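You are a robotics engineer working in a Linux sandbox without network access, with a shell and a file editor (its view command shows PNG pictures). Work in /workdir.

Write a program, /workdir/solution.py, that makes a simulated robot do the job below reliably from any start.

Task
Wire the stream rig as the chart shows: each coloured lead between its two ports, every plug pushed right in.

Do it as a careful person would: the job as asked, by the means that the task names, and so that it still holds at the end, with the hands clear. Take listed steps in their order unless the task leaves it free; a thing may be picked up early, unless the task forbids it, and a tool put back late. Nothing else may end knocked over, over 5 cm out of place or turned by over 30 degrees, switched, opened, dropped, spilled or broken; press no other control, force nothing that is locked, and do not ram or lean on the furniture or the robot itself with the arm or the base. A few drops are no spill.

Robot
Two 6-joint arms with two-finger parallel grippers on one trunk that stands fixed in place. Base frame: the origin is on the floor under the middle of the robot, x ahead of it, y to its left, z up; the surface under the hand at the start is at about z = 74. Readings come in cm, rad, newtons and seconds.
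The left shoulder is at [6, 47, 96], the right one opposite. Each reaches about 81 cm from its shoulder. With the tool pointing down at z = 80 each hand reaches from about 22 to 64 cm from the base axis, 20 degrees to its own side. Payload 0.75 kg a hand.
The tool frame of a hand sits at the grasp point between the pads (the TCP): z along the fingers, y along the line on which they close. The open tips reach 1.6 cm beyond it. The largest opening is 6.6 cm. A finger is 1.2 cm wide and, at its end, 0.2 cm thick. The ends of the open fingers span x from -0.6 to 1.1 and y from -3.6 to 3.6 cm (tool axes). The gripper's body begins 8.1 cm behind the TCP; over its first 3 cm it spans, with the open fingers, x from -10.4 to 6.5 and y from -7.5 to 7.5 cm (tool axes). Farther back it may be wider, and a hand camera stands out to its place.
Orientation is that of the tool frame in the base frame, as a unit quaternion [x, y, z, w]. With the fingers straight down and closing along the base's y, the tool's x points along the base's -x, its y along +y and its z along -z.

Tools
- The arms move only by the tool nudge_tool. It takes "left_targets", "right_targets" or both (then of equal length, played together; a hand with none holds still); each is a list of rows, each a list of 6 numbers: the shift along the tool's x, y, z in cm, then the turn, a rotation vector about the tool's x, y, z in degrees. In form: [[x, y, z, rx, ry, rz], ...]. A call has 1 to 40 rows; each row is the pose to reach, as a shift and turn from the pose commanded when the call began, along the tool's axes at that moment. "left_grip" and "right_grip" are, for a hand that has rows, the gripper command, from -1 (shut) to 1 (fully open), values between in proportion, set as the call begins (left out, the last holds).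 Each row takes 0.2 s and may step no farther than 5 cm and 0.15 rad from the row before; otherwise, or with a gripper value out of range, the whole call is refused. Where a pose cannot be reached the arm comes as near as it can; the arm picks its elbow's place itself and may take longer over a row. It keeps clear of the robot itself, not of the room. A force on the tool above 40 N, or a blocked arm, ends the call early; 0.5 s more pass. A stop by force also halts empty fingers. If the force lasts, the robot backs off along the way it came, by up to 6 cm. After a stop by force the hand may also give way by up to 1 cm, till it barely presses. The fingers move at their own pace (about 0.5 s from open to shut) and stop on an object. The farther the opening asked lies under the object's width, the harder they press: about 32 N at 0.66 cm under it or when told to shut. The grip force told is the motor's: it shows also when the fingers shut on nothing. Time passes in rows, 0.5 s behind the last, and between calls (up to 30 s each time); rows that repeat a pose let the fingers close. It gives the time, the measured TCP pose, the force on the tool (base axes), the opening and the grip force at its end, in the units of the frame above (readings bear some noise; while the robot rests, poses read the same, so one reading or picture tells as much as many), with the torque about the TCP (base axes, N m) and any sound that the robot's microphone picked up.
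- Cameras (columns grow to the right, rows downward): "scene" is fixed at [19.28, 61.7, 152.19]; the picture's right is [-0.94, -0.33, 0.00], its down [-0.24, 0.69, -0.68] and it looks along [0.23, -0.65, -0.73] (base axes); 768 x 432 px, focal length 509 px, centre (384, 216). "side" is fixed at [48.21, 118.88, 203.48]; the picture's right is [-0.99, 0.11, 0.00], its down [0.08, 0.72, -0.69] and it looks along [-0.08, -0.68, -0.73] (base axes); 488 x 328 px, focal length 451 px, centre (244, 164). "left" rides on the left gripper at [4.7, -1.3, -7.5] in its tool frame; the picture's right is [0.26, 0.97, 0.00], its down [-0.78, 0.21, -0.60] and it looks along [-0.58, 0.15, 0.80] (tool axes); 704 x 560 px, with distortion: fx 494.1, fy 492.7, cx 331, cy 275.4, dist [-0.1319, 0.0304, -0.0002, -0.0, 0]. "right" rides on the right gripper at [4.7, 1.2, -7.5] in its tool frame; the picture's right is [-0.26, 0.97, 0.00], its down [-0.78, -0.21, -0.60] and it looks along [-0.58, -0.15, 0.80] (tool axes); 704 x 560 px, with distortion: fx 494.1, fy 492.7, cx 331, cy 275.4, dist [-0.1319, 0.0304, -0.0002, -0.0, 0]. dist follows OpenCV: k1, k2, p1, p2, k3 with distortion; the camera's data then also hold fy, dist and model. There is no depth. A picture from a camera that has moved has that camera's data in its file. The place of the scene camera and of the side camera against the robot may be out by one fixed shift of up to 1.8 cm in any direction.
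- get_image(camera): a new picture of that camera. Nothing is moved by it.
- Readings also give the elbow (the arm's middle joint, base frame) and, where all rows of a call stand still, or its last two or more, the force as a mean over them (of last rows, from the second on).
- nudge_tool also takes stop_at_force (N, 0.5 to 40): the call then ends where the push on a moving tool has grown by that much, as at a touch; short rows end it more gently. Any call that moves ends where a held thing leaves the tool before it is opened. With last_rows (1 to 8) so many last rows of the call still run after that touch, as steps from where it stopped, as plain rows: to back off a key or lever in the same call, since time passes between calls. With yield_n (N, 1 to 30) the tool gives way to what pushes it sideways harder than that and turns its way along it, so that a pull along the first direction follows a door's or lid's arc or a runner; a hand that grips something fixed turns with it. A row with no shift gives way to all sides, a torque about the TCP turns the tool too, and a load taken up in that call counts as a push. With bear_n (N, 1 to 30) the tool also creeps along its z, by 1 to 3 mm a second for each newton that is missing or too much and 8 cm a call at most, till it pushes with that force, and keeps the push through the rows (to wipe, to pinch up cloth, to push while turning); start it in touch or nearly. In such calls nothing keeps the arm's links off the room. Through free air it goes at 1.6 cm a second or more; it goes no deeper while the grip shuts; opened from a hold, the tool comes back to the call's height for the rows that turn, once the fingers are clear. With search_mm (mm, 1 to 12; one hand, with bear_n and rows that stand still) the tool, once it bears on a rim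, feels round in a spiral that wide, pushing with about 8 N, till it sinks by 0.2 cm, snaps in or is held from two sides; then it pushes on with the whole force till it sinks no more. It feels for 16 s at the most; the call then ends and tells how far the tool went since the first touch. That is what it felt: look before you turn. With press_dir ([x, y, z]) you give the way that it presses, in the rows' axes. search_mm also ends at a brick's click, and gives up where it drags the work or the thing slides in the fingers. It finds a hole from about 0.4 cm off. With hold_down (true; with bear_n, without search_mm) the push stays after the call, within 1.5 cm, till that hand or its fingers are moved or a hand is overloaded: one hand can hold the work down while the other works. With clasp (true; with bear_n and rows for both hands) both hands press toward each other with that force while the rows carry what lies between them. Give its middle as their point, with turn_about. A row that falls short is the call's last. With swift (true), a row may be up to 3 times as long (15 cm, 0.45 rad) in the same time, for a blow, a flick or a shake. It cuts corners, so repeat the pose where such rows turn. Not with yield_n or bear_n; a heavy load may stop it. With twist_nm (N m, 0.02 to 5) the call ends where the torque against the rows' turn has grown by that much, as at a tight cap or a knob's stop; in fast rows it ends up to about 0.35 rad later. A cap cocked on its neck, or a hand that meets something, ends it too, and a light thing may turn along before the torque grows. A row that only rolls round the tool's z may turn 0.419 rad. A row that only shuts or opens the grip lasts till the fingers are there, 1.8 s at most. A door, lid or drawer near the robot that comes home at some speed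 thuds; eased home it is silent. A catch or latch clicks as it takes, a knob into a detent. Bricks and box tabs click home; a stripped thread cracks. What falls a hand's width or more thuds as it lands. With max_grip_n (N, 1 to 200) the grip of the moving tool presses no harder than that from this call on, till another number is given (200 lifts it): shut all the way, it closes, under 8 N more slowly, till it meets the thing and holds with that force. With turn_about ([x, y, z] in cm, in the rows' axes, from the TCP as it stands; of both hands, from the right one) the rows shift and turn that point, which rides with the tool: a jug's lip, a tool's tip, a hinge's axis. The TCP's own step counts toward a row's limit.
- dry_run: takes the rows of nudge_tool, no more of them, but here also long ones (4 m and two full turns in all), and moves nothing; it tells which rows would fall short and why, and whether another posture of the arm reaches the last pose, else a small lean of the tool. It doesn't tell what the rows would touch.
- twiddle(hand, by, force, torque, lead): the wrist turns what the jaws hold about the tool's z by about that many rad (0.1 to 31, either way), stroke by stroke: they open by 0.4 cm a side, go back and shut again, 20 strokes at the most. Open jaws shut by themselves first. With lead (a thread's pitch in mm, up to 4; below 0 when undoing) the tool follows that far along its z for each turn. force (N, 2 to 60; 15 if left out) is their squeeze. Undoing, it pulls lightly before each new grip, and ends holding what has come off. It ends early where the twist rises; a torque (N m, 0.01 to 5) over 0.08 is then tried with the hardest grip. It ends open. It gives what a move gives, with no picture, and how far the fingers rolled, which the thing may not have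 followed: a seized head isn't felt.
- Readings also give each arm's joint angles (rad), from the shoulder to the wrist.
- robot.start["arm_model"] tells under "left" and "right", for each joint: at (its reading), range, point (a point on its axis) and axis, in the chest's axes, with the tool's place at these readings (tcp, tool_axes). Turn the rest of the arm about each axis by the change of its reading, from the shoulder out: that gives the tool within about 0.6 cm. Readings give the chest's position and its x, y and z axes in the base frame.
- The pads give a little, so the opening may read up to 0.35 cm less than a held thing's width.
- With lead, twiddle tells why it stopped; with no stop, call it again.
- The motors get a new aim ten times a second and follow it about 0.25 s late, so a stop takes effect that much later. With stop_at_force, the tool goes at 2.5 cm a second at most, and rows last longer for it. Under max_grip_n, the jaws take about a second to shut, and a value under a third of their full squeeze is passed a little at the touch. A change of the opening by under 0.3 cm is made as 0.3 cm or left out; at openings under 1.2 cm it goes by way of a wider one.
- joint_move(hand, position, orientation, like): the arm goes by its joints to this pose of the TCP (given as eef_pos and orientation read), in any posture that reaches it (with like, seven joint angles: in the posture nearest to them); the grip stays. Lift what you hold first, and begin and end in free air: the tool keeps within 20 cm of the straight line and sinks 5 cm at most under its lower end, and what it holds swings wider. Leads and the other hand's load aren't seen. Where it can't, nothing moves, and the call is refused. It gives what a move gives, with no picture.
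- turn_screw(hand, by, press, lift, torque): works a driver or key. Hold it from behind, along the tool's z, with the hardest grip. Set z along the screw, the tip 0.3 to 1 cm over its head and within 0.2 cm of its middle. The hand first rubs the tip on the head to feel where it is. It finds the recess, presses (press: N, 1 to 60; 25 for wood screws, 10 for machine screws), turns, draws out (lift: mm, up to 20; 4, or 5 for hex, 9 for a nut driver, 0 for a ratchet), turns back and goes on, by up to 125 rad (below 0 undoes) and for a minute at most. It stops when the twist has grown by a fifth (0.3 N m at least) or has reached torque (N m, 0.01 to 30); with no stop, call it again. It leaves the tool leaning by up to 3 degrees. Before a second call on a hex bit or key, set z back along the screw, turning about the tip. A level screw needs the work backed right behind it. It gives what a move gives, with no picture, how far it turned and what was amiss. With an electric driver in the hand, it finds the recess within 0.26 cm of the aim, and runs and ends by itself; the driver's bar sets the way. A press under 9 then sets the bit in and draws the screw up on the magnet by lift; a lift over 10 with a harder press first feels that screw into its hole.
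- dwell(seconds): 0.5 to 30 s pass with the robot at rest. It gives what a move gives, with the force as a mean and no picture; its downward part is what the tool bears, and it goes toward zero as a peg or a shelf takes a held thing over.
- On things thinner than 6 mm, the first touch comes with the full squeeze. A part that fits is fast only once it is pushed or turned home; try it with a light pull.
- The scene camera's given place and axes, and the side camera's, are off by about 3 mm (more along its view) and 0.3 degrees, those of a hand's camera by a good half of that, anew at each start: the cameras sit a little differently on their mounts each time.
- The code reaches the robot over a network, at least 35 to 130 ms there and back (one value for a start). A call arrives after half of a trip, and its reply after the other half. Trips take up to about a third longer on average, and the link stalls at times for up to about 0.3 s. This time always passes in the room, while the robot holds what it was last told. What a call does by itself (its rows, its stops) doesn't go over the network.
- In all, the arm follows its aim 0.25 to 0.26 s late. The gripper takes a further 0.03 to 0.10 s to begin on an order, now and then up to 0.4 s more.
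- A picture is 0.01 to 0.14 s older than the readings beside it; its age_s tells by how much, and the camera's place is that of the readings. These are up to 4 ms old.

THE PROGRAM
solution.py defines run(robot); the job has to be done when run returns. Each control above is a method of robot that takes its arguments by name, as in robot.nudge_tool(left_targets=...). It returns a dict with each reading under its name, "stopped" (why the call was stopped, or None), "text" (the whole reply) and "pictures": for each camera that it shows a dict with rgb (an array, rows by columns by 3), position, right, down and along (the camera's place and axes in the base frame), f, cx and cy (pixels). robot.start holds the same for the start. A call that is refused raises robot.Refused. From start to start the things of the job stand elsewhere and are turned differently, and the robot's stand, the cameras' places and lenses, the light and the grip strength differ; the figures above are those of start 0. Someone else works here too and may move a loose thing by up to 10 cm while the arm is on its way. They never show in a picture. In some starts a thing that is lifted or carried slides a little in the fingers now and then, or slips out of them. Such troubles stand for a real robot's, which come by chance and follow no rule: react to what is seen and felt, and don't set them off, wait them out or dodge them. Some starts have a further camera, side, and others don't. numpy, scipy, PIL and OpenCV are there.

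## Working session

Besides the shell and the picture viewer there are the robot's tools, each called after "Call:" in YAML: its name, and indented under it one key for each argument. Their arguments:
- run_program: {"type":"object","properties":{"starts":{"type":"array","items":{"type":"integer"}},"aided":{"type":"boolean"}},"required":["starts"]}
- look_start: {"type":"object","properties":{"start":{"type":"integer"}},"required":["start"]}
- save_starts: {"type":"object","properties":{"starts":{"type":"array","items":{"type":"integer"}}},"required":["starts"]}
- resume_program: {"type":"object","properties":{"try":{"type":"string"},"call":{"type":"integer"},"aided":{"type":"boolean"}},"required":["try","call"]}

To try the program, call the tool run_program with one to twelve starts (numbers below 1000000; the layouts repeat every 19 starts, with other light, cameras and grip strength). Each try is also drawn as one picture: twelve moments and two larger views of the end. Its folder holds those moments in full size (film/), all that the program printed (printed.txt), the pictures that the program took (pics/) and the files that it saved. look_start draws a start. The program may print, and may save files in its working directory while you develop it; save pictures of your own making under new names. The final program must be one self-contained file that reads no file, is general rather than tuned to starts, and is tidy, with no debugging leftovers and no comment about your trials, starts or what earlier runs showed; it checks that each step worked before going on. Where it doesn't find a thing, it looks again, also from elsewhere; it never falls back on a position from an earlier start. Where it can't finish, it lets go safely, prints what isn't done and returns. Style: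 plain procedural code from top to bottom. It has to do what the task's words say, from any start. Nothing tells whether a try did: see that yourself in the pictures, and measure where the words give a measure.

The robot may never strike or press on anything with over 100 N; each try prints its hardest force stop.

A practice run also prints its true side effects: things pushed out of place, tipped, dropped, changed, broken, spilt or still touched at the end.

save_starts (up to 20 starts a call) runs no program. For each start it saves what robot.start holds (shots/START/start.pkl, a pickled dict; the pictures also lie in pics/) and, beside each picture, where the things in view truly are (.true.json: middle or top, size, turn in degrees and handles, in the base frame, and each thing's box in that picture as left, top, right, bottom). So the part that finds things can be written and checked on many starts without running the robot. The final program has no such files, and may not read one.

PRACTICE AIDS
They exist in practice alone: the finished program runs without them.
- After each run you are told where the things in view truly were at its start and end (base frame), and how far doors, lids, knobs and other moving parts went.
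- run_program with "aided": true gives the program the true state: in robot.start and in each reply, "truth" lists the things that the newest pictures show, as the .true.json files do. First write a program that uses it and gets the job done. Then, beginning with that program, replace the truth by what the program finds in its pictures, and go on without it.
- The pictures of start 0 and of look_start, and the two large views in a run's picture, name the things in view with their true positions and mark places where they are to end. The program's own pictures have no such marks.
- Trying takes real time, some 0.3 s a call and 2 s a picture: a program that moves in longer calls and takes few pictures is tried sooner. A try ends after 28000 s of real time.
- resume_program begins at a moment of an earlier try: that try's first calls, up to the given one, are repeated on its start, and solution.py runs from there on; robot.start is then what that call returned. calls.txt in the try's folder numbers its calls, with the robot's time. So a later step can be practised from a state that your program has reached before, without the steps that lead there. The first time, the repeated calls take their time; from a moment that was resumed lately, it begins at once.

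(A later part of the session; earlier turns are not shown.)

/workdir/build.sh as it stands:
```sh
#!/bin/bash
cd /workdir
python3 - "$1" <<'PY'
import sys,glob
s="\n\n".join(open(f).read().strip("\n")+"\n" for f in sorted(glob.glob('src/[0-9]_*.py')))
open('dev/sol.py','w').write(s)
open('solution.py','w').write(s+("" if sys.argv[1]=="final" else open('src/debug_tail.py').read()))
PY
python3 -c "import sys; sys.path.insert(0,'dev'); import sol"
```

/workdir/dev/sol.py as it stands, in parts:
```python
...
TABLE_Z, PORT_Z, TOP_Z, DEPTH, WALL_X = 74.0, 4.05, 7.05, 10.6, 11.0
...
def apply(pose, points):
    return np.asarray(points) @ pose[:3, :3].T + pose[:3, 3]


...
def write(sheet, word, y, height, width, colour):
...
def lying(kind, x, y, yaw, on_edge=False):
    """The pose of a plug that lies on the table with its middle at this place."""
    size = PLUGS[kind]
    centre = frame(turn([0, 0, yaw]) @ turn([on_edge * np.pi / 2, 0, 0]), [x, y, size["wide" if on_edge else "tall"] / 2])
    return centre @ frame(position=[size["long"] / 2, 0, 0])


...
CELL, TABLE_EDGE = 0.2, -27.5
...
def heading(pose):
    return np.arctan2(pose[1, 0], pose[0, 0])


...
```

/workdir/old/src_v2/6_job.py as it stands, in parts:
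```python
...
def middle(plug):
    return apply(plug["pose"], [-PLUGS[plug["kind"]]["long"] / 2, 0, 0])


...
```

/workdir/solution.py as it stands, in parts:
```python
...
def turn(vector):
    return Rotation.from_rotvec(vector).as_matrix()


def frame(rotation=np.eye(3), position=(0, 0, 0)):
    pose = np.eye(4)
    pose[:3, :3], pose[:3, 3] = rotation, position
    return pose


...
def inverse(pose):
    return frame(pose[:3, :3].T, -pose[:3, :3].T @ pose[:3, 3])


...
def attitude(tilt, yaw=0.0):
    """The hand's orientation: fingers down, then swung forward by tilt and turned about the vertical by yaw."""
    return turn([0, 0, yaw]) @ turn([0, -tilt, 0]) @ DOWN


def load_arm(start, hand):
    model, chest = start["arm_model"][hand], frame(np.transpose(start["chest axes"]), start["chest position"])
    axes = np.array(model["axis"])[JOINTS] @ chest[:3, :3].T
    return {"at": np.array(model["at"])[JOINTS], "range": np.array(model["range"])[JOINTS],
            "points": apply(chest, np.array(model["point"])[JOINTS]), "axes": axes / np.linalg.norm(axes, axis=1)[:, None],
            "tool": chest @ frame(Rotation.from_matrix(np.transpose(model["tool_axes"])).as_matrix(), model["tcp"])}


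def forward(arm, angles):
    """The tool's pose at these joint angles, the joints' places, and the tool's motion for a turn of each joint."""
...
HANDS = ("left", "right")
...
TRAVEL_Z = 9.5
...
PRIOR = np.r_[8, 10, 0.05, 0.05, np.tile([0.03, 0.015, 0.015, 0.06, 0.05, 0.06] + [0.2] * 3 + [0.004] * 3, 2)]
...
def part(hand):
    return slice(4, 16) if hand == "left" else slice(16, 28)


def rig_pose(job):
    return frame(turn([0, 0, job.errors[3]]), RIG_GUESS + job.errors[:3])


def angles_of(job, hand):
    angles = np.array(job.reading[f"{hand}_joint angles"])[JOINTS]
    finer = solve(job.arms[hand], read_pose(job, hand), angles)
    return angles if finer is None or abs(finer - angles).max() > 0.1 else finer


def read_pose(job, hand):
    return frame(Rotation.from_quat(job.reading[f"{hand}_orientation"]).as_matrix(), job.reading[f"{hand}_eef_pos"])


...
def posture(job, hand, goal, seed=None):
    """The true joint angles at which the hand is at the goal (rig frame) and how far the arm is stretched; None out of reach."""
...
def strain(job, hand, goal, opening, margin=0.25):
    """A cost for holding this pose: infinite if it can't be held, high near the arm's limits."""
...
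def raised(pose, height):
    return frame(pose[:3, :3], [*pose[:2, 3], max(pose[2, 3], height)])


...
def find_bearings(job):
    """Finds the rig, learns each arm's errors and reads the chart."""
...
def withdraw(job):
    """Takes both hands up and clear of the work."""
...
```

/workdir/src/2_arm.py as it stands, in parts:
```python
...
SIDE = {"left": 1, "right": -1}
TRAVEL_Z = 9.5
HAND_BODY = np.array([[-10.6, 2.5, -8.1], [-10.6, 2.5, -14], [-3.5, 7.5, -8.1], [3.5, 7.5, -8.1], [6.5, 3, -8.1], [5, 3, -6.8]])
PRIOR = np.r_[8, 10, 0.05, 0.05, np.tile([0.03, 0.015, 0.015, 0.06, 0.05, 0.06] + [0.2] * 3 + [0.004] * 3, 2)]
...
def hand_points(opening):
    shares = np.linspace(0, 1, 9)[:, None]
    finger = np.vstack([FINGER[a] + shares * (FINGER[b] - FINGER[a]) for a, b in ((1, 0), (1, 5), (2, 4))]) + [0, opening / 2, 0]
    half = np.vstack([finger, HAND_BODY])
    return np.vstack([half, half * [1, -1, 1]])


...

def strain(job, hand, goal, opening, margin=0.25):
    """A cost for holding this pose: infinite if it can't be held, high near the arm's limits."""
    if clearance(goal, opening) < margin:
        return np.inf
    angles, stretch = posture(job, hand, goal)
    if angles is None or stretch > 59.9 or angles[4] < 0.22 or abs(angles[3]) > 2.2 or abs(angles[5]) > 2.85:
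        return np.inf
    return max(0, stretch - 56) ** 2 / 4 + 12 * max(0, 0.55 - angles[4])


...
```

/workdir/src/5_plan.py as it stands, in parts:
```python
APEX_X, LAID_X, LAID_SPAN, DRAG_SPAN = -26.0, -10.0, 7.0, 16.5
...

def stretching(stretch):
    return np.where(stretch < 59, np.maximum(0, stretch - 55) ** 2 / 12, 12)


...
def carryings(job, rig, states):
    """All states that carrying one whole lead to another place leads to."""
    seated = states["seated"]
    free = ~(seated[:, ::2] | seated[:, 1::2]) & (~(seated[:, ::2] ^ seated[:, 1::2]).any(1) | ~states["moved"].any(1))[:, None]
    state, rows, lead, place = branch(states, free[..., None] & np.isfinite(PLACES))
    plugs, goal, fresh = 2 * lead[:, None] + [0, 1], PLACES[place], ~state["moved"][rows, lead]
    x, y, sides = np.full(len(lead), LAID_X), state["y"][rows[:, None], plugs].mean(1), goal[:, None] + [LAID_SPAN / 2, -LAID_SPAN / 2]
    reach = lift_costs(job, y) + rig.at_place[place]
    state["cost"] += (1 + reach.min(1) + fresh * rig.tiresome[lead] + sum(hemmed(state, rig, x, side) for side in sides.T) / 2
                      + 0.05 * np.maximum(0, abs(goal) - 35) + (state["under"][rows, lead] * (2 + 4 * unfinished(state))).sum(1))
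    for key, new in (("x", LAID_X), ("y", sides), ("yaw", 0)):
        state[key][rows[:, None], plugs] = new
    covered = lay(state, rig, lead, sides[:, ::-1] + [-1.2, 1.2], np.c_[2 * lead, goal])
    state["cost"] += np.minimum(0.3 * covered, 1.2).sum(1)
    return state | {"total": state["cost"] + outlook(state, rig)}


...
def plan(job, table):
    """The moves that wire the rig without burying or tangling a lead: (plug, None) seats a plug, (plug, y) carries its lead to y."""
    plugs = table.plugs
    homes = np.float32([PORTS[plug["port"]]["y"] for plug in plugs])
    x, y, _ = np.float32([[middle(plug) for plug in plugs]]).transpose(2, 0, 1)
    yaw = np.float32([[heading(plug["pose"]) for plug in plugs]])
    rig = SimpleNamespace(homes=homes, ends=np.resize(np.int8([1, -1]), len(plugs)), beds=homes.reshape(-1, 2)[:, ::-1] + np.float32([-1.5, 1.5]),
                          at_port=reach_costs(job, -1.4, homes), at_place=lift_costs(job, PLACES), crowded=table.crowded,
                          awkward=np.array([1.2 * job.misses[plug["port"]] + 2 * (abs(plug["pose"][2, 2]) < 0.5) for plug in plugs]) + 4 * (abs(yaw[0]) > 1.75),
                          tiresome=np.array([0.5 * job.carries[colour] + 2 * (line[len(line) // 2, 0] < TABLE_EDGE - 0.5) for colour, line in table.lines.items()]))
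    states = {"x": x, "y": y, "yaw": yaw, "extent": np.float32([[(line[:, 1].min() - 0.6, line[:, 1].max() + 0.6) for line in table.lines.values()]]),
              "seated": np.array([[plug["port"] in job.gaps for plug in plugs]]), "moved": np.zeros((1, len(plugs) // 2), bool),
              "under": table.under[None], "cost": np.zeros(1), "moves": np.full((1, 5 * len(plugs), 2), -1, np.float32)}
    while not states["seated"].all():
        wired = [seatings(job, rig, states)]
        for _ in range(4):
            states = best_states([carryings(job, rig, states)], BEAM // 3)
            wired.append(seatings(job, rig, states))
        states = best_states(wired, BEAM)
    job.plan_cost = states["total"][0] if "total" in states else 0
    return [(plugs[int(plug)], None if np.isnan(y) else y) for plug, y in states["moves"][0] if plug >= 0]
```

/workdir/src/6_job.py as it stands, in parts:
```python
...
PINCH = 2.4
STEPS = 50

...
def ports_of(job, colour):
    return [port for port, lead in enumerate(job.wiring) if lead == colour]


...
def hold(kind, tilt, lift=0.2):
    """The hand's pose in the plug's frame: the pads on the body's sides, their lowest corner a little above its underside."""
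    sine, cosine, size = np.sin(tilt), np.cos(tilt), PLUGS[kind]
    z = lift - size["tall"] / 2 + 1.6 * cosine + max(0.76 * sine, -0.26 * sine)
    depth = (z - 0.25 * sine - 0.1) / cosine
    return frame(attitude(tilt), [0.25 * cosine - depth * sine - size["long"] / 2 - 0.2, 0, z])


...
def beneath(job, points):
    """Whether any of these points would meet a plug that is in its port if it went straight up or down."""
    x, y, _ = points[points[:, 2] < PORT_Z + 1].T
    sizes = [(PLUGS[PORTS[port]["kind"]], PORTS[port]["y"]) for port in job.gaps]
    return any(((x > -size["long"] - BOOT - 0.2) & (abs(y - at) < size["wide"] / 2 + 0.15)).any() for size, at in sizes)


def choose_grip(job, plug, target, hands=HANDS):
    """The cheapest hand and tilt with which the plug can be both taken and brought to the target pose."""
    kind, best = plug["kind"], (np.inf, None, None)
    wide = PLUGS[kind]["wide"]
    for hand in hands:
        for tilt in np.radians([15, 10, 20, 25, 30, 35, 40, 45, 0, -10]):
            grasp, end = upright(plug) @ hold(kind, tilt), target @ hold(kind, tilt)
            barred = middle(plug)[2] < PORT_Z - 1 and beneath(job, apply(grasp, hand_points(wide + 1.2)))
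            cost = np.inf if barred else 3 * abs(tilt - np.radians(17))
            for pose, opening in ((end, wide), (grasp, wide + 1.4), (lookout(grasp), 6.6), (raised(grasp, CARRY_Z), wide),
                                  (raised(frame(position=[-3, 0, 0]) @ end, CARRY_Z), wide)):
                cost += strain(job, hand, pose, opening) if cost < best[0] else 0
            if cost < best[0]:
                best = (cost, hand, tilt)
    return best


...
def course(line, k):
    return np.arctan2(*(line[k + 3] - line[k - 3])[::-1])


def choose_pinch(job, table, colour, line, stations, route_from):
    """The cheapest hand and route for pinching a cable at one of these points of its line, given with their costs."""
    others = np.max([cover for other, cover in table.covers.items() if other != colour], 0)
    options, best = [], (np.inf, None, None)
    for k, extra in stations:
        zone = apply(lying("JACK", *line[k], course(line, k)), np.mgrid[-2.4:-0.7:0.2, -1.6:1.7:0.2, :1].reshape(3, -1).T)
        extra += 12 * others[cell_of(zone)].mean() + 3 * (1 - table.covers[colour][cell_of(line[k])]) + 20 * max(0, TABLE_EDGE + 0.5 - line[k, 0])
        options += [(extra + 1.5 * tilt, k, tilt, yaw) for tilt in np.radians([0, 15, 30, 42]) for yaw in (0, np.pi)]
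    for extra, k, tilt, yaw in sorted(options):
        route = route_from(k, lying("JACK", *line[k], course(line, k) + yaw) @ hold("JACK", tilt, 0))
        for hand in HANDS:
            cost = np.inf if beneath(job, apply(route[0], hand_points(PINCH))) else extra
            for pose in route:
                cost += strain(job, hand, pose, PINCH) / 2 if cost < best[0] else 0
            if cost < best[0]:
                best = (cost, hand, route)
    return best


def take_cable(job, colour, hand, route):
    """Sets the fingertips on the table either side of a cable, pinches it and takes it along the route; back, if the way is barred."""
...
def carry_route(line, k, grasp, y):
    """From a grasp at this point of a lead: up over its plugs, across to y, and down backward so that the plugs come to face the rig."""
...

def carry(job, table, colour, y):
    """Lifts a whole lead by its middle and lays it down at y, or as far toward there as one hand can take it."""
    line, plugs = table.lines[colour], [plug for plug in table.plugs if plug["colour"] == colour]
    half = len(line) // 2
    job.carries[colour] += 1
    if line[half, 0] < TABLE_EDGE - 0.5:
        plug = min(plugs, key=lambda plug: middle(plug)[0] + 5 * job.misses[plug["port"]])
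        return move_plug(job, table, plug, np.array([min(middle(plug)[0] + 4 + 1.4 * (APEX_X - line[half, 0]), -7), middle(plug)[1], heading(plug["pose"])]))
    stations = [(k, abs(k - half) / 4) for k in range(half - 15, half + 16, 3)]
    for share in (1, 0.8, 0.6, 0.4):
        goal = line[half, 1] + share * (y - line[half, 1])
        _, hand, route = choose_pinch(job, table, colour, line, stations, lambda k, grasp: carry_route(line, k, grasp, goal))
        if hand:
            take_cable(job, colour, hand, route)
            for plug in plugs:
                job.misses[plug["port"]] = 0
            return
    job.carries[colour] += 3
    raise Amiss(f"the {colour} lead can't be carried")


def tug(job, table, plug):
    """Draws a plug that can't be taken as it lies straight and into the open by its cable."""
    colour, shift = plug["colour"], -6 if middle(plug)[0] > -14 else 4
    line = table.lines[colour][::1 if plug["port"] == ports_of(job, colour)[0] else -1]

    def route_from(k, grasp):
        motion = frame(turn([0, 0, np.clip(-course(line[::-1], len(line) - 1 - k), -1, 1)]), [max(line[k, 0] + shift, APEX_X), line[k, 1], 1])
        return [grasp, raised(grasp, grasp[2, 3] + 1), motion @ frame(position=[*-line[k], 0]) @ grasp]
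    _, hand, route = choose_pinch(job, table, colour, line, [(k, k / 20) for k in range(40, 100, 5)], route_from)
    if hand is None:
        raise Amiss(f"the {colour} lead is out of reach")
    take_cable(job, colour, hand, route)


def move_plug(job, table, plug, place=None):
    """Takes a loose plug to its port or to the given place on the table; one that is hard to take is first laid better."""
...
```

```bash
cd /workdir/dev; python3 sm.py 024_start1 | head -40; ls ../runs/024_start1; grep -n "pinch " ../runs/024_start1/trace.txt | head -40
```

```text
#### 024_start1
35s black -24,8>34 #0 l
73s yellow -25,-18>9 #1 B<K r [13:pinch]
98s yellow -25,-18>8 #2 B<K r [15:pinch]
113s yellow -25,-18>8 #3 B<K r [17:pinch]
137s yellow -25,-18>8 #4 B<K r [19:pinch]
160s yellow -25,-18>9 #5 B<K r [21:pinch]
185s yellow -25,-18>9 #6 B<K r [23:pinch]
200s yellow -24,-18>9 #7 B<K r [25:pinch]
226s yellow -24,-18>9 #8 B<K r [27:pinch]
250s green -21,-33>8 #9 B<K r
283s Or(-11.0,-26.2,-16;0.97) #10 B<K r0 [33:sits badly in the fingers] putNone
312s Or(-9.1,-34.2,-4;0.98) #11 B<K r0 +
349s Ol(-9.6,-26.3,89;0.98) #12 B<K r15 +
393s purple -26,-5>-34 #13 B<K r [45:pinch]
410s purple -26,-5>-34 #14 B<K r [47:pinch]
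427s purple -26,-5>-34 #15 B<K r [49:pinch]
443s green -26,7>-27 #16 B<K r
475s yellow -24,-18>9 #17 B<K,G<O r [53:pinch]
490s yellow -24,-18>8 #18 B<K,G<O r [55:pinch]
514s purple -26,-5>-36 #19 B<K,G<O r [57:pinch]
531s Yl(-9.7,-9.3,23;0.99) #20 B<K,G<O r35 - +
596s Yr(-9.9,-7.6,-56;0.99) #21 B<K,G<O,P<Y r15 +
637s Pr(-9.4,-4.1,10;0.98) #22 B<K,G<O r15 - +
688s Pl(-9.2,0.6,46;0.98) #23 B<K,G<O r15 - +
740s red -20,27>10 #24 B<K,G<O l
776s Rr(-9.3,8.1,4;0.98) #25 B<K,G<O,Y<R r15 +
816s Rl(-9.0,14.2,32;0.98) #26 B<K,G<O l15 - +
867s black -26,34>4 #27 B<K,G<O,R<Y,Y<R l [99:pinch]
890s black -26,35>4 #28 B<K,G<O,R<Y,Y<R l [101:pinch]
912s black -26,35>4 #29 B<K,G<O,Y<R l [103:pinch]
935s black -26,34>4 #30 B<K,G<O,Y<R l [105:pinch]
958s black -26,34>4 #31 B<K,G<O,Y<R l [107:pinch]
980s black -26,35>4 #32 B<K,G<O,Y<R l [109:pinch]
1003s black -26,35>4 #33 B<K,G<O,Y<R l [111:pinch]
1025s black -26,35>4 #34 B<K,G<O,Y<R l [113:pinch]
1048s black -26,35>4 #35 B<K,G<O,Y<R l [115:pinch]
1070s black -26,34>4 #36 B<K,G<O,Y<R l [117:pinch]
1092s black -26,35>4 #37 B<K,G<O,Y<R l [119:pinch]
1114s black -26,34>4 #38 B<K,G<O,Y<R l [121:pinch]
calls.txt
film
film.png
log.pkl
pics
printed.txt
solution.py
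tables.pkl
trace.txt
27:   pinch left [-24.23   7.48   1.6 ] [-26.    34.45   2.6 ]
52:   pinch right [-24.56 -18.22   1.6 ] [-26.     9.05   2.6 ]
70:   pinch right [-24.63 -18.33   1.6 ] [-26.     7.45   2.6 ]
86:   pinch right [-24.57 -18.17   1.6 ] [-26.     7.55   2.6 ]
104:   pinch right [-24.62 -18.22   1.6 ] [-26.     7.55   2.6 ]
122:   pinch right [-24.63 -18.23   1.6 ] [-25.99   9.05   2.6 ]
140:   pinch right [-24.53 -18.31   1.6 ] [-26.     8.95   2.6 ]
156:   pinch right [-24.17 -18.05   1.6 ] [-26.     9.05   2.6 ]
175:   pinch right [-24.24 -18.04   1.6 ] [-25.99   9.05   2.6 ]
193:   pinch right [-20.67 -32.66   1.6 ] [-25.99   7.45   2.6 ]
326:   pinch right [-26.38  -4.08   1.77] [-26.02 -34.06   2.77]
343:   pinch right [-26.21  -4.49   1.74] [-25.99 -34.32   2.74]
360:   pinch right [-26.36  -4.37   1.74] [-26.   -34.32   2.74]
376:   pinch right [-25.91   7.43   1.6 ] [-26.   -27.05   2.6 ]
399:   pinch right [-24.18 -18.13   1.6 ] [-26.     8.95   2.6 ]
415:   pinch right [-24.27 -18.     1.6 ] [-25.99   7.55   2.6 ]
433:   pinch right [-26.33  -4.13   1.77] [-25.96 -35.56   2.77]
649:   pinch left [-19.99  27.29   1.6 ] [-26.01  10.45   2.6 ]
767:   pinch left [-25.76  35.78   1.77] [-25.87   4.92   2.77]
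786:   pinch left [-25.72  35.58   1.77] [-25.9    4.93   2.77]
805:   pinch left [-25.76  35.64   1.77] [-25.92   4.93   2.77]
824:   pinch left [-25.64  35.81   1.77] [-25.83   4.91   2.77]
843:   pinch left [-25.73  35.51   1.77] [-25.89   4.93   2.77]
862:   pinch left [-25.77  35.55   1.77] [-25.9    4.93   2.77]
881:   pinch left [-25.77  35.59   1.77] [-25.91   4.93   2.77]
900:   pinch left [-25.76  35.6    1.77] [-25.91   4.93   2.77]
919:   pinch left [-25.76  35.58   1.77] [-25.9    4.93   2.77]
938:   pinch left [-25.73  35.52   1.77] [-25.9    4.93   2.77]
957:   pinch left [-25.79  35.57   1.77] [-25.91   4.93   2.77]
976:   pinch left [-25.75  35.78   1.77] [-25.88   4.92   2.77]
1082:   pinch left [-25.78  35.81   1.77] [-25.87   4.92   2.77]
```

```bash
cd /workdir/dev; sed -n 50,68p ../runs/024_start1/trace.txt | cut -c1-330; echo; sed -n 765,783p ../runs/024_start1/trace.txt | cut -c1-330; sed -n 25,48p ../runs/024_start1/trace.txt | cut -c1-200
```

```text
   plan #1 6.9 Yl>9 Gl>-13 Or Ol Gr Gl Pr Pl Yr Yl Rl>10 Rr Rl Kl>4 Bl Br Kl>27 Kr Kl | un B<K
== 73s carry yellow -25,-18>9
   pinch right [-24.56 -18.22   1.6 ] [-26.     9.05   2.6 ]
      79.7 r travel/swing/go [-20.95 -18.86  28.14] [10. 18.  0.] F [6. 2. 1.] w 2.4  
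      83.3 r travel/swing/go [-24.65 -18.39   9.33] [111.   0.  -0.] F [1. 1. 3.] w 2.4  
      84.3 r travel/swing/go [-24.47 -18.26   4.68] [112.  -0.   0.] F [1. 2. 2.] w 2.4  
      85.3 r take_cable/settle/go [-24.53 -18.21   2.46] [112.  -0.  -0.] F [2. 1. 2.] w 2.4  
      86.5 r carry/take_cable [-24.52 -18.21   2.28] [112.  -0.  -0.] F [1. 1. 4.] w 2.4  
      88.0 r carry/take_cable/grip [-24.56 -18.25   2.25] [112.  -0.  -0.] F [-1. -1.  2.] w 0.0  
!! AMISS the yellow cable was not pinched properly
      89.2 r take_cable/let_go/grip [-24.61 -18.3    2.24] [112.   0.  -0.] F [-2. -1.  1.] w 1.8  
      90.4 r take_cable/let_go/go [-24.92 -18.16   5.41] [111.  -1.  -0.] F [ 3.  4. -4.] w 1.8  
      91.3 r park/travel/go [-24.92 -18.15   9.4 ] [111.  -1.  -0.] F [ 0.  0. -4.] w 1.8  
      94.9 r travel/swing/go [-21.14 -18.92  27.75] [10. 17. -0.] F [-0.  2. -4.] w 6.6  
      98.1 r travel/swing/go [-12.96 -19.58  41.77] [-78.   8. -36.] F [-5. -1. -5.] w 6.6  
   pic 14 l survey/look marks 49 True [-0.04 -0.06  0.01]
   pic 15 r survey/look marks 50 True [-0.07 -0.   -0.02]
   loose K(-9.2,32.8,1;0.98) K(-10.3,39.1,3;0.98) B(-4.2,34.9,-19;0.98) B(-7.0,29.5,-23;0.98) G(-5.0,-32.8,-8;0.98) G(-5.8,-37.9,-8;0.98) O(-11.0,-26.2,-16;0.98) O(-11.0,-22.5,24;0.98) P(-9.4,-4.3,9;0.98) P(-10.2,0.8,9;0.98) R(-4.2,21.5,-30;0.98) R(-6.8,16.9,-30;0.98) Y(-10.2,-9.5,24;0.99) Y(-8.8,-13.1,27;0.98) lacking []
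   plan #2 7.4 Yl>7 Gl>-13 Or Ol Gr Gl Pr Pl Yl Yr Rl>10 Rr Rl Kl>4 Bl Br Kl>27 Kr Kl | un B<K

   plan #27 4.6 Kl>4 Bl Br Kl>27 Kr Kl Gl Gr | un B<K G<O R<Y Y<R
== 867s carry black -26,34>4
   pinch left [-25.76  35.78   1.77] [-25.87   4.92   2.77]
      872.2 l travel/swing/go [-21.49  27.6   28.05] [-17. -39.   6.] F [ 5. -3.  1.] w 2.4  
      875.1 l travel/swing/go [-25.66  35.89   9.45] [-99.  -0.  30.] F [1. 0. 2.] w 2.4  
      876.1 l travel/swing/go [-25.58  35.79   4.72] [-98.  -0.  30.] F [ 2. -0.  2.] w 2.4  
      876.9 l take_cable/settle/go [-25.66  35.72   4.25] [-98.  -0.  30.] F [1. 1. 2.] w 2.4  
      877.7 l take_cable/settle/go [-25.66  35.7    4.16] [-98.  -0.  30.] F [ 2. -0.  4.] w 2.4  
      879.0 l carry/take_cable [-25.69  35.72   4.14] [-98.  -0.  30.] F [ 2. -0.  1.] w 2.4  
      880.0 l carry/take_cable/grip [-25.74  35.78   4.04] [-98.  -0.  30.] F [-0. -0. -0.] w 0.0  
!! AMISS the black cable was not pinched properly
      881.0 l take_cable/let_go/grip [-25.71  35.71   4.07] [-98.  -0.  30.] F [ 2. -1.  0.] w 1.8  
      882.4 l take_cable/let_go/go [-25.98  35.75   7.36] [-98.   0.  30.] F [ 4. -1. -5.] w 1.8  
      883.3 l park/travel/go [-26.15  35.73   9.48] [-98.   1.  30.] F [-0. -0. -4.] w 1.8  
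      886.4 l travel/swing/go [-21.63  27.67  27.44] [-17. -38.   6.] F [ 1.  0. -4.] w 6.57  
      889.6 l travel/swing/go [-13.02  19.38  41.63] [ 78.  -8. -35.] F [-6.  5. -5.] w 6.57  
   pic 100 l survey/look marks 47 True [-0.   -0.03 -0.01]
   pic 101 r survey/look marks 50 True [-0.02  0.02  0.  ]
   loose K(-10.3,39.1,2;0.97) K(-9.3,32.8,1;0.97) B(-4.2,34.9,-19;0.98) B(-7.0,29.5,-23;0.98) G(-11.5,-21.5,10;0.97) G(-11.1,-30.6,-3;0.72) lacking []
   plan #0 8.6 Kl>34 Yl>7 Gl>-13 Or Ol Gr Gl Pr Pl Yl Yr Rl>10 Rr Rl Kl>4 Bl Br Kl>27 Kr Kl | un
== 35s carry black -24,8>34
   pinch left [-24.23   7.48   1.6 ] [-26.    34.45   2.6 ]
      41.3 l travel/swing/go [-20.5   13.45  27.85] [ -1. -18.  -3.] F [ 0. -0.  2.] w 2.4  
      44.5 l travel/swing/go [-24.33   7.57   9.47] [-85.   0.  -0.] F [-2.  8.  1.] w 2.4  
      45.5 l travel/swing/go [-24.1    7.32   4.69] [-86.   0.   0.] F [ 0. -2.  1.] w 2.4  
      46.5 l take_cable/settle/go [-24.22   7.52   2.46] [-85.  -0.  -0.] F [0. 1. 2.] w 2.4  
      48.8 l carry/take_cable [-24.28   7.51   1.91] [-85.  -0.   0.] F [-0.  1.  6.] w 2.4  
      49.8 l carry/take_cable/grip [-24.27   7.51   1.92] [-85.  -0.   0.] F [-2.  7.  7.] w 0.33  
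      51.4 l take_cable/swing/go [-22.22   7.62   8.14] [-85.  -0.  -0.] F [-0.  0. -4.] w 0.33  
      52.9 l take_cable/swing/go [-17.6    8.34  16.55] [-85.  12.   1.] F [ 2. -3. -3.] w 0.33  
      54.5 l take_cable/swing/go [-13.73   8.25  25.06] [-85.  23.   2.] F [-0. -0. -4.] w 0.33  
      57.9 l take_cable/swing/go [-13.64  34.4   25.5 ] [-89.  23.   1.] F [ 5. -5.  1.] w 0.33  
      59.3 l take_cable/swing/go [-9.11 34.57 20.87] [-90.  23.  -0.] F [-5.  3. -1.] w 0.33  
      60.6 l take_cable/swing/go [-14.5   34.32  16.94] [-90.  12.  -0.] F [-0. -1.  2.] w 0.33  
      62.3 l take_cable/swing/go [-21.17  34.49  10.7 ] [-90.   0.   0.] F [ 1. -1.  3.] w 0.33  
      63.9 l take_cable/swing/go [-25.65  34.53   2.68] [-90.   0.   0.] F [ 2. -0.  3.] w 0.33  
      64.9 l take_cable/let_go/grip [-25.75  34.59   2.58] [-90.  -0.  -0.] F [-0.  0.  2.] w 1.83  
      66.0 l take_cable/let_go/go [-26.1   34.41   5.77] [-90.   0.   0.] F [ 3. -4. -4.] w 1.83  
      67.0 l park/travel/go [-26.16  34.37   9.5 ] [-90.   0.   0.] F [-0.  0. -4.] w 1.83  
      70.4 l travel/swing/go [-21.55  26.99  27.42] [ -1. -17.   0.] F [ 1. -1. -4.] w 6.6  
      73.4 l travel/swing/go [-13.23  19.35  41.79] [ 78.  -8. -35.] F [-5.  4. -4.] w 6.6  
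   pic 12 l survey/look marks 47 True [-0.05 -0.08  0.01]
   pic 13 r survey/look marks 51 True [-0.09  0.04 -0.03]
```

```bash
cd /workdir; cat > dev/exp6.py <<'EOF'

def _main(robot):
    job = SimpleNamespace(robot=robot, reading=robot.start, arms={hand: load_arm(robot.start, hand) for hand in HANDS},
                          lag={hand: np.zeros(6) for hand in HANDS}, errors=np.zeros(28), doubt=np.diag(PRIOR ** 2), sightings=[],
                          wiring=None, gaps={}, checked=set(), loose={}, blanks=[], held=None, misses=Counter(), carries=Counter(), searches=0)
    find_bearings(job)
    withdraw(job)
    out = open("dry.txt", "w")
    print("rig", rig_pose(job)[:3, 3], job.errors, file=out)
    def dry(hand, goal):
        here = read_pose(job, hand)
        rows = []
        for p in (raised(goal, TRAVEL_Z), raised(goal, 5), goal):
            a, _ = posture(job, hand, p)
            if a is None: return None
            move = inverse(here) @ forward(job.arms[hand], a - job.errors[part(hand)][:6])[0]
            rows.append(np.r_[move[:3, 3], np.degrees(Rotation.from_matrix(move[:3, :3]).as_rotvec())].tolist())
        t = time.time()
        try: r = robot.dry_run(**{hand + "_targets": rows})
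        except robot.Refused as e: return "REF " + str(e)
        return str({k: v for k, v in r.items() if k != "pictures"}) + " a=%s t=%.1f" % (a - job.errors[part(hand)][:6], time.time() - t)
    for hand, x, y, yaw, tilt in (("right", -24.56, -18.2, 112, 0), ("right", -24.56, -18.2, -68, 0), ("right", -24.56, -18.2, 90, 0), ("right", -26, -4, 90, 0), ("right", -26, -4, 90, 15),
                                  ("left", -25.76, 35.8, -98, 30), ("left", -25.76, 35.8, -98, 0), ("left", -25.76, 35.8, -98, 42), ("left", -24.2, 7.5, -85, 0), ("left", -26, -6, -90, 0), ("left", -26, -6, 90, 0)):
        g = frame(attitude(np.radians(tilt), np.radians(yaw)), [x, y, 1.6])
        print(hand, x, y, yaw, tilt, strain(job, hand, g, 2.4), dry(hand, g), file=out)
    print({h: robot.start["arm_model"][h] for h in HANDS}, file=out)
    out.close()
EOF
./build.sh dbg; cat dev/exp6.py >> solution.py
```

```text
(no output)
```

Call:
run_program:
  starts: [1]

```text
start 1: the program ran to its end; ended at 35 s after 29 calls; force stops 0; side effects: none; picture: runs/025_start1/film.png
truly, at the start (base frame, cm): blue lead middle [33.4, 28.0, 74.3]; blue plug middle [44.0, 26.2, 74.7], turned -114.0 degrees; blue plug middle [41.9, 21.4, 74.7], turned -114.0 degrees; red lead middle [34.5, 16.2, 74.3]; red plug middle [44.5, 13.5, 74.5], turned -120.0 degrees; red plug middle [41.9, 9.0, 74.5], turned -120.0 degrees; black lead middle [30.7, 0.1, 74.3]; black plug middle [40.4, 3.3, 74.6], turned -86.0 degrees; black plug middle [40.8, -1.9, 74.6], turned -86.0 degrees; purple lead middle [29.0, -11.3, 74.3]; purple plug middle [38.5, -7.1, 74.5], turned -81.0 degrees; purple plug middle [39.4, -12.3, 74.5], turned -81.0 degrees; yellow lead middle [30.2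, -23.5, 74.3]; yellow plug middle [38.7, -17.5, 74.7], turned -67.0 degrees; yellow plug middle [40.1, -21.1, 74.7], turned -63.0 degrees; orange lead middle [28.7, -33.0, 74.7]
truly, at the end (base frame, cm): blue lead middle [33.4, 28.0, 74.3]; blue plug middle [44.0, 26.2, 74.7], turned -114.0 degrees; blue plug middle [41.9, 21.4, 74.7], turned -114.0 degrees; red lead middle [34.5, 16.2, 74.3]; red plug middle [44.5, 13.5, 74.5], turned -120.0 degrees; red plug middle [41.9, 9.0, 74.5], turned -120.0 degrees; black lead middle [30.7, 0.1, 74.3]; black plug middle [40.4, 3.3, 74.6], turned -86.0 degrees; black plug middle [40.8, -1.9, 74.6], turned -86.0 degrees; purple lead middle [29.0, -11.3, 74.3]; purple plug middle [38.5, -7.1, 74.5], turned -81.0 degrees; purple plug middle [39.4, -12.3, 74.5], turned -81.0 degrees; yellow lead middle [30.2, -23.5, 74.3]; yellow plug middle [38.7, -17.5, 74.7], turned -67.0 degrees; yellow plug middle [40.1, -21.1, 74.7], turned -63.0 degrees; orange lead middle [28.7, -33.0, 74.7]
real 27s cpu 7s pics 10 rss 274
```

```bash
cd /workdir; cut -c1-1300 runs/025_start1/dry.txt
```

```text
rig [48.85 -7.94 73.99] [-3.15 -7.94 -0.01  0.    0.01  0.    0.   -0.04 -0.01  0.02 -0.12  0.04 -0.02 -0.    0.    0.    0.01  0.   -0.01 -0.02 -0.    0.01  0.22  0.02  0.14  0.    0.   -0.  ]
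right -24.56 -18.2 112 0 1.2964716509900935 {'stopped': None, 'text': 'right hand would fall short: row 1, 2, 3 (row 1: joint 6 at its end (1 is at the shoulder); short by 20.9 cm and 1.815 rad; no clear posture reaches the last pose from here; it does with the tool turned by [-0.244, 0.105, 0.0] rad about the base axes)', 'right hand would fall short': 'row 1, 2, 3 (row 1: joint 6 at its end (1 is at the shoulder); short by 20.9 cm and 1.815 rad; no clear posture reaches the last pose from here; it does with the tool turned by [-0.244, 0.105, 0.0] rad about the base axes)'} a=[ 0.84  0.31  2.39  0.02  0.44 -1.12] t=0.1
right -24.56 -18.2 -68 0 1.3095500128148791 {'stopped': None, 'text': "right hand would fall short: row 3 (row 3: the arm would meet the robot's body; short by 3.2 cm and 0.0 rad; no clear posture reaches the last pose from here; it does with the tool turned by [-0.087, 0.244, 0.0] rad about the base axes)", 'right hand would fall short': "row 3 (row 3: the arm would meet the robot's body; short by 3.2 cm and 0.0 rad; no clear posture reaches the last pose from here; it does with the tool turned by [-0.087, 0.244, 0.0] rad about the base axes)"} a=[0.84 0.31 2.4  0.03 0.44 2.02] t=0.1
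right -24.56 -18.2 90 0 1.2933909080021848 {'stopped': None, 'text': 'every row is in reach', 'every row is in reach': ''} a=[ 0.84  0.31  2.39  0.02  0.44 -0.73] t=0.1
right -26 -4 90 0 0.0 {'stopped': None, 'text': "right hand would fall short: row 2, 3 (row 2: the arm would meet the robot's body; short by 1.9 cm and 0.0 rad; no clear posture reaches the last pose from here; it does with the tool turned by [-0.175, 0.192, 0.0] rad about the base axes)", 'right hand would fall short': "row 2, 3 (row 2: the arm would meet the robot's body; short by 1.9 cm and 0.0 rad; no clear posture reaches the last pose from here; it does with the tool turned by [-0.175, 0.192, 0.0] rad about the base axes)"} a=[ 1.11  0.52  1.95  0.02  0.68 -0.46] t=0.2
right -26 -4 90 15 2.3930817865140015 {'stopped': None, 'text': "right hand would fall short: row 2, 3 (row 2: the arm would meet the robot's body; short by 2.2 cm and 0.0 rad; no clear posture reaches the last pose from here; it does with the tool turned by [-0.175, 0.175, 0.052] rad about the base axes)", 'right hand would fall short': "row 2, 3 (row 2: the arm would meet the robot's body; short by 2.2 cm and 0.0 rad; no clear posture reaches the last pose from here; it does with the tool turned by [-0.175, 0.175, 0.052] rad about the base axes)"} a=[ 1.05  0.45  2.14  0.4   0.35 -0.87] t=0.1
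left -25.76 35.8 -98 30 0.6930187182865104 {'stopped': None, 'text': "left hand would fall short: row 3 (row 3: the arm would meet the robot's body; short by 2.0 cm and 0.0 rad; no clear posture reaches the last pose from here; it does with the tool turned by [0.035, 0.227, -0.14] rad about the base axes)", 'left hand would fall short': "row 3 (row 3: the arm would meet the robot's body; short by 2.0 cm and 0.0 rad; no clear posture reaches the last pose from here; it does with the tool turned by [0.035, 0.227, -0.14] rad about the base axes)"} a=[ 0.46  0.33  2.63  1.62  0.5  -2.81] t=0.1
left -25.76 35.8 -98 0 1.7959293488368389 {'stopped': None, 'text': "left hand would fall short: row 2, 3 (row 2: the arm would meet the robot's body; short by 1.0 cm and 0.0 rad; no clear posture reaches the last pose from here; it does with the tool turned by [0.035, 0.262, 0.0] rad about the base axes)", 'left hand would fall short': "row 2, 3 (row 2: the arm would meet the robot's body; short by 1.0 cm and 0.0 rad; no clear posture reaches the last pose from here; it does with the tool turned by [0.035, 0.262, 0.0] rad about the base axes)"} a=[ 0.83  0.28  2.46  0.03  0.41 -0.89] t=0.1
left -25.76 35.8 -98 42 inf None
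left -24.2 7.5 -85 0 0.0 {'stopped': None, 'text': 'every row is in reach', 'every row is in reach': ''} a=[ 1.19  0.82  1.34  0.03  1.   -0.31] t=0.1
left -26 -6 -90 0 inf None
left -26 -6 90 0 inf None
{'left': {'at': [0.98035, 0.65432, 0.0, 0.73391, 0.00052, 1.77168, 0.97459], 'range': [[-3.05433, 3.05433], [-1.81514, 1.22173], [0.0, 0.0], [0.03491, 3.10669], [-3.05433, 3.05433], [-1.8326, 2.19911], [-3.05433, 3.05433]], 'point': [[6.0, 47.0, -4.81], [6.0, 47.0, 0.0], [6.0, 47.0, 0.0], [18.8, 27.91, 20.18], [29.75, 11.57, 23.81], [35.22, 3.4, 25.63], [35.11, 3.56, 15.16]], 'axis': [[0.0, 0.0, -1.0], [0.8306, 0.5568, 0.0], [0.0, 0.0, 0.0], [0.8306, 0.5568, 0.0], [-0.5475, 0.8168, -0.1816], [0.8307, 0.5567, -0.0006], [0.0107, -0.0149, 0.9998]], 'slides': [False, False, False, False, False, False, False], 'tcp': [35.02, 3.7, 5.66], 'tool_axes': [[-0.9999, 0.005, 0.01], [0.0051, 0.9999, 0.0148], [-0.0099, 0.0149, -0.9998]]}, 'right': {'at': [0.6901, 0.05166, 0.0, 1.60727, 0.00035, 1.49557, 0.68522], 'range': [[-3.05433, 3.05433], [-1.81514, 1.22173], [0.0, 0.0], [0.03491, 3.10669], [-3.05433, 3.05433], [-1.8326, 2.19911], [-3.05433, 3.05433]], 'point': [[6.0, -47.0, -4.8], [6.0, -47.0, 0.0], [6.0, -47.0, 0.0], [11.78, -42.23, 29.65], [27.14, -29.55, 27.9], [34.82, -23.2, 27.02], [34.72, -23.29, 16.54]], 'axis': [[0.0, 0.0, 1.0], [-0.6367, 0.7711, 0.0], [0.0, 0.0, 0.0], [-0.6367, 0.7711, 0.0], [0.7682, 0.6342, -0.0879], [-0.6366, 0.7712, 0.0003], [-0.0101, -0.0079, -0.9999]], 'slid
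```

```bash
cd /workdir; cat > dev/exp6.py <<'EOF'

def _main(robot):
    job = SimpleNamespace(robot=robot, reading=robot.start, arms={hand: load_arm(robot.start, hand) for hand in HANDS},
                          lag={hand: np.zeros(6) for hand in HANDS}, errors=np.zeros(28), doubt=np.diag(PRIOR ** 2), sightings=[],
                          wiring=None, gaps={}, checked=set(), loose={}, blanks=[], held=None, misses=Counter(), carries=Counter(), searches=0)
    find_bearings(job)
    withdraw(job)
    out = open("dry.txt", "w")
    print("rig", rig_pose(job)[:3, 3], file=out)
    job.errors[:] = 0; job.errors[0] = -52
    def dry(hand, goal):
        here, now = read_pose(job, hand), angles_of(job, hand)
        a0, a1 = posture(job, hand, raised(goal, 14))[0], posture(job, hand, goal)[0]
        if a0 is None or a1 is None: return "x"
        rows = []
        for a in [now + (a0 - now) * s for s in (.33, .66, 1)] + [a1]:
            move = inverse(here) @ forward(job.arms[hand], a)[0]
            rows.append(np.r_[move[:3, 3], np.degrees(Rotation.from_matrix(move[:3, :3]).as_rotvec())].tolist())
        try: r = robot.dry_run(**{hand + "_targets": rows})
        except robot.Refused as e: return "R"
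        return "ok" if "every row" in r["text"] else "b" if "body" in r["text"] else "o"
    res = []
    hand = "left"
    for lean, tilt in ((0, 0), (0, 20), (12, 0)):
        for yaw in (-120, -90, -60, -30, 0, 60, 90, 120):
            line = []
            for y in (-5, 3, 10, 17, 24, 31, 38, 45):
                lo, hi, why = 18, 34, ""
                for _ in range(5):
                    x = (lo + hi) / 2
                    r = dry(hand, frame(turn([0, np.radians(lean), 0]) @ attitude(np.radians(tilt), np.radians(yaw)), [x, y, 1.6]))
                    if r == "ok": hi = x
                    else: lo, why = x, r
                line.append("%.1f%s" % (hi, why or " ")); res.append((lean, tilt, yaw, y, hi, why))
            print(lean, tilt, "%4d" % yaw, *line, file=out, flush=True)
    pickle.dump((res, job.arms), open("dry.pkl", "wb"))
    out.close()
EOF
./build.sh dbg; cat dev/exp6.py >> solution.py
```

```text
(no output)
```

Call:
run_program:
  starts: [1]

```text
start 1: the program ran to its end; ended at 91 s after 922 calls; force stops 0; side effects: none; picture: runs/026_start1/film.png
truly, at the start (base frame, cm): blue lead middle [33.4, 28.0, 74.3]; blue plug middle [44.0, 26.2, 74.7], turned -114.0 degrees; blue plug middle [41.9, 21.4, 74.7], turned -114.0 degrees; red lead middle [34.5, 16.2, 74.3]; red plug middle [44.5, 13.5, 74.5], turned -120.0 degrees; red plug middle [41.9, 9.0, 74.5], turned -120.0 degrees; black lead middle [30.7, 0.1, 74.3]; black plug middle [40.4, 3.3, 74.6], turned -86.0 degrees; black plug middle [40.8, -1.9, 74.6], turned -86.0 degrees; purple lead middle [29.0, -11.3, 74.3]; purple plug middle [38.5, -7.1, 74.5], turned -81.0 degrees; purple plug middle [39.4, -12.3, 74.5], turned -81.0 degrees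; yellow lead middle [30.2, -23.5, 74.3]; yellow plug middle [38.7, -17.5, 74.7], turned -67.0 degrees; yellow plug middle [40.1, -21.1, 74.7], turned -63.0 degrees; orange lead middle [28.7, -33.0, 74.7]
truly, at the end (base frame, cm): blue lead middle [33.4, 28.0, 74.3]; blue plug middle [44.0, 26.2, 74.7], turned -114.0 degrees; blue plug middle [41.9, 21.4, 74.7], turned -114.0 degrees; red lead middle [34.5, 16.2, 74.3]; red plug middle [44.5, 13.5, 74.5], turned -120.0 degrees; red plug middle [41.9, 9.0, 74.5], turned -120.0 degrees; black lead middle [30.7, 0.1, 74.3]; black plug middle [40.4, 3.3, 74.6], turned -86.0 degrees; black plug middle [40.8, -1.9, 74.6], turned -86.0 degrees; purple lead middle [29.0, -11.3, 74.3]; purple plug middle [38.5, -7.1, 74.5], turned -81.0 degrees; purple plug middle [39.4, -12.3, 74.5], turned -81.0 degrees; yellow lead middle [30.2, -23.5, 74.3]; yellow plug middle [38.7, -17.5, 74.7], turned -67.0 degrees; yellow plug middle [40.1, -21.1, 74.7], turned -63.0 degrees; orange lead middle [28.7, -33.0, 74.7]
real 135s cpu 10s pics 10 rss 274
```

```bash
cd /workdir; cut -c1-200 runs/026_start1/dry.txt
```

```text
rig [48.85 -7.96 73.99]
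0 0 -120 34.0o 34.0o 34.0o 34.0o 34.0o 34.0o 34.0o 34.0o
0 0  -90 24.0b 23.5b 24.0b 24.0b 24.0b 24.0b 24.0b 25.0b
0 0  -60 24.0b 24.0b 24.0b 24.0b 24.0b 24.0b 24.5b 25.0b
0 0  -30 23.0b 23.0b 23.0b 23.0b 23.5b 23.5b 23.5b 23.5b
0 0    0 20.5b 20.5b 20.5b 20.5b 20.5b 23.0b 23.5b 23.5b
0 0   60 24.0b 24.0b 24.0b 24.0b 24.0b 24.5b 25.0b 25.0b
0 0   90 23.5b 23.5b 23.5b 23.5b 24.0b 24.5b 25.0b 25.5b
0 0  120 34.0x 34.0x 32.0x 27.0x 24.0b 24.0b 24.5b 25.0b
0 20 -120 34.0o 34.0o 34.0o 34.0o 34.0o 34.0o 34.0o 34.0o
0 20  -90 25.0b 25.0b 25.0b 25.5b 25.5b 25.5b 25.5b 25.5b
0 20  -60 25.5b 26.0b 26.0b 26.0b 26.0b 26.0b 26.0b 26.5b
0 20  -30 26.5b 26.5b 26.5b 26.5b 26.5b 32.5o 31.0o 26.5b
0 20    0 26.5b 26.5b 26.5b 26.5b 26.5b 26.5b 27.0b 34.0o
0 20   60 34.0x 26.0b 26.0b 26.0b 26.5b 26.5b 26.5b 26.5b
0 20   90 34.0x 25.0b 25.0b 25.0b 25.5b 25.5b 25.5b 25.5b
0 20  120 34.0x 34.0x 33.5x 29.0x 25.0x 23.5b 23.5b 23.5b
12 0 -120 34.0x 34.0o 34.0o 34.0o 34.0o 34.0o 34.0o 34.0o
12 0  -90 22.5b 22.5b 22.5b 22.5b 22.5b 23.0b 22.5b 23.0b
12 0  -60 23.0b 23.0b 23.0b 23.0b 23.0b 23.0b 23.0b 23.0b
12 0  -30 22.0b 22.0b 22.0b 22.0b 22.0b 22.0b 22.0b 22.0b
12 0    0 19.5b 19.5b 19.5b 19.5b 19.5b 19.5b 19.5b 21.5b
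12 0   60 23.0b 23.0b 23.0b 23.0b 23.0b 23.0b 23.0b 23.0b
12 0   90 22.5b 22.5b 22.5b 22.5b 22.5b 22.5b 22.5b 23.0b
12 0  120 34.0x 30.5x 23.5x 23.0b 23.0b 23.0b 23.0b 23.0b
```

```bash
cd /workdir; python3 - <<'EOF'
import re
p='src/2_arm.py'; s=open(p).read()
s=s.replace("TRAVEL_Z = 9.5\n","TRAVEL_Z, TRUNK_X = 9.5, 17.5\n")
s=s.replace("[6.5, 3, -8.1], [5, 3, -6.8]])","[6.5, 3, -8.1], [5, 3, -6.8], [4, 4, -20]])")
s=s.replace('''def strain(job, hand, goal''','''def cramped(job, goal):
    """Whether the hand, down at the table at this pose, would meet the robot's own body."""
    return apply(rig_pose(job) @ goal, hand_points(0))[:, 0].min() < TRUNK_X


def strain(job, hand, goal''')
open(p,'w').write(s)
p='src/6_job.py'; s=open(p).read()
s=s.replace("STEPS = 50","STEPS = 80")
s=s.replace("barred = middle(plug)[2] < PORT_Z - 1 and beneath(job, apply(grasp, hand_points(wide + 1.2)))","barred = cramped(job, grasp) or middle(plug)[2] < PORT_Z - 1 and beneath(job, apply(grasp, hand_points(wide + 1.2)))")
s=s.replace('''        options += [(extra + 1.5 * tilt, k, tilt, yaw) for tilt in np.radians([0, 15, 30, 42]) for yaw in (0, np.pi)]
    for extra, k, tilt, yaw in sorted(options):
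        route = route_from(k, lying("JACK", *line[k], course(line, k) + yaw) @ hold("JACK", tilt, 0))
        for hand in HANDS:
            cost = np.inf if beneath(job, apply(route[0], hand_points(PINCH))) else extra
''','''        options += [(extra + 1.5 * abs(tilt), k, tilt, yaw) for tilt in np.radians([0, 15, 30, 42, -15, -25]) for yaw in (0, np.pi)]
    for extra, k, tilt, yaw in sorted(options):
        route = route_from(k, lying("JACK", *line[k], course(line, k) + yaw) @ hold("JACK", tilt, 0))
        for hand in HANDS:
            cost = np.inf if cramped(job, route[0]) or beneath(job, apply(route[0], hand_points(PINCH))) else extra
''')
old=s[s.index("def carry(job"):s.index("def tug(")]
new='''def carry(job, table, colour, y):
    """Lifts a whole lead by its middle and lays it down at y, or as far toward there as one hand can take it."""
    line, plugs = table.lines[colour], [plug for plug in table.plugs if plug["colour"] == colour]
    half = len(line) // 2
    job.carries[colour] += 1
    job.misses[colour] += 1
    stations = [(k, abs(k - half) / 4) for k in range(half - 15, half + 16, 3) if line[k, 0] > TABLE_EDGE]
    for share in (1, 0.8, 0.6, 0.4) if job.misses[colour] % 3 else ():
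        goal = line[half, 1] + share * (y - line[half, 1])
        _, hand, route = choose_pinch(job, table, colour, line, stations, lambda k, grasp: carry_route(line, k, grasp, goal))
        if hand:
            take_cable(job, colour, hand, route)
            for key in colour, *ports_of(job, colour):
                job.misses[key] = 0
            return
    plug = min(plugs, key=lambda plug: middle(plug)[0] + 5 * job.misses[plug["port"]])
    pull = 4 + 1.5 * max(0, nearest_pinch(job) - line[half, 0])
    move_plug(job, table, plug, np.array([min(middle(plug)[0] + pull, -6), middle(plug)[1], heading(plug["pose"])]))


'''
s=s.replace(old,new)
open(p,'w').write(s)
p='src/5_plan.py'; s=open(p).read()
s=s.replace('''def stretching(''','''def nearest_pinch(job):
    """The least x at which a cable that runs across the table is easily pinched."""
    return max(TABLE_EDGE, TRUNK_X + 7 - rig_pose(job)[0, 3])


def stretching(''')
s=s.replace("2 * (line[len(line) // 2, 0] < TABLE_EDGE - 0.5) for","np.clip(nearest_pinch(job) - line[len(line) // 2, 0], 0, 2) for")
s=s.replace("crowded=table.crowded,\n","crowded=table.crowded,\n                          again=0.3 + max(0, nearest_pinch(job) - APEX_X) / 2,\n")
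s=s.replace("fresh * rig.tiresome[lead]","np.where(fresh, rig.tiresome[lead], rig.again)")
open(p,'w').write(s)
EOF
./build.sh dbg; cat dev/t_cr.py; cat dev/t_pl.py
```

```text
from t_tab import *
import sol
from collections import Counter
jobs=pickle.load(open('/workdir/dev/jobs.pkl','rb'))
for s in map(int,sys.argv[1:]):
    new=glob.glob(f'/workdir/runs/018_start{s}')
    L=load(f'01[678]_start{s}'); views=[tint(view_of(L[k])) for k in ([10,11] if new else [2,4,6,8,12,15])]
    T=describe_table(views,pickle.load(open(f'cache_{s}.pkl','rb')).plugs); job=jobs[s]; job.gaps={}; job.misses=Counter(); job.carries=Counter(); job.loose={}; job.wiring=WIR
    print(s,shoulder(job,'left'))
    def tc(job,colour,hand,route): print('  ',colour,hand,route[0][:3,3],'tilt %.0f'%np.degrees(np.arccos(-route[0][2,2])),route[-1][:3,3],end=' ')
    sol.take_cable=tc; sol.move_plug=lambda j,t,p,pl:print("   move",p["colour"],pl,end=" ")
    for c in T.lines:
        t=time.time()
        try: sol.carry(job,T,c,np.mean([PORTS[p]['y'] for p in ports_of(job,c)]))
        except Amiss as e: print('  ',e,end=' ')
        print('%.1fs'%(time.time()-t), T.lines[c][len(T.lines[c])//2])
from t_tab import *
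from collections import Counter
import sol
def state(s):
    f=f'/workdir/dev/cache_{s}.pkl'
    if os.path.exists(f) and not os.environ.get('RE'): return pickle.load(open(f,'rb'))
    new=glob.glob(f'/workdir/runs/018_start{s}')
    L=load(f'01[678]_start{s}'); views=[tint(view_of(L[k])) for k in ([10,11] if new else [2,4,6,8,12,15])]; plugs=[]
    for c in HUES:
        kind=PORTS[WIR.index(c)]['kind']; ps=sorted(best_plugs([f for v in views for f in find_plugs(v,c,kind)],2),key=lambda p:-middle(p)[1])
        if len(ps)==2: plugs+=[p|{'root':tail(p)[:2],'port':k} for p,k in zip(ps,[k for k in range(14) if WIR[k]==c])]
        else: print('missing',c)
    t=describe_table(views,plugs); t.covers=None; pickle.dump(t,open(f,'wb')); return t
jobs=pickle.load(open('/workdir/dev/jobs.pkl','rb'))
nm=lambda p:('K' if p['colour']=='black' else p['colour'][0].upper())+'lr'[p['port']!=WIR.index(p['colour'])]
for s in sys.argv[1:]:
    T=state(s); job=jobs[int(s)]; job.gaps={}; job.misses=Counter(); job.carries=Counter(); t=time.time(); mv=plan(job,T)
    cs=[nm(p)[0] for p in T.plugs[::2]]
    print(s,"(%.0f,%.0f)"%tuple(rig_pose(job)[:2,3]),'%.1fs cost %.1f '%(time.time()-t,job.plan_cost),' '.join(f"{nm(p)[0]}{(middle(p)[1]+middle(q)[1])/2:.0f}" for p,q in sorted(zip(T.plugs[::2],T.plugs[1::2]),key=lambda p:-middle(p[0])[1])),*[f"{cs[a]}<{cs[b]}" for a,b in zip(*np.nonzero(T.under))],end=' ')
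    print('|',' '.join(nm(p) if y is None else nm(p)[0]+'>%d'%y for p,y in mv))
```

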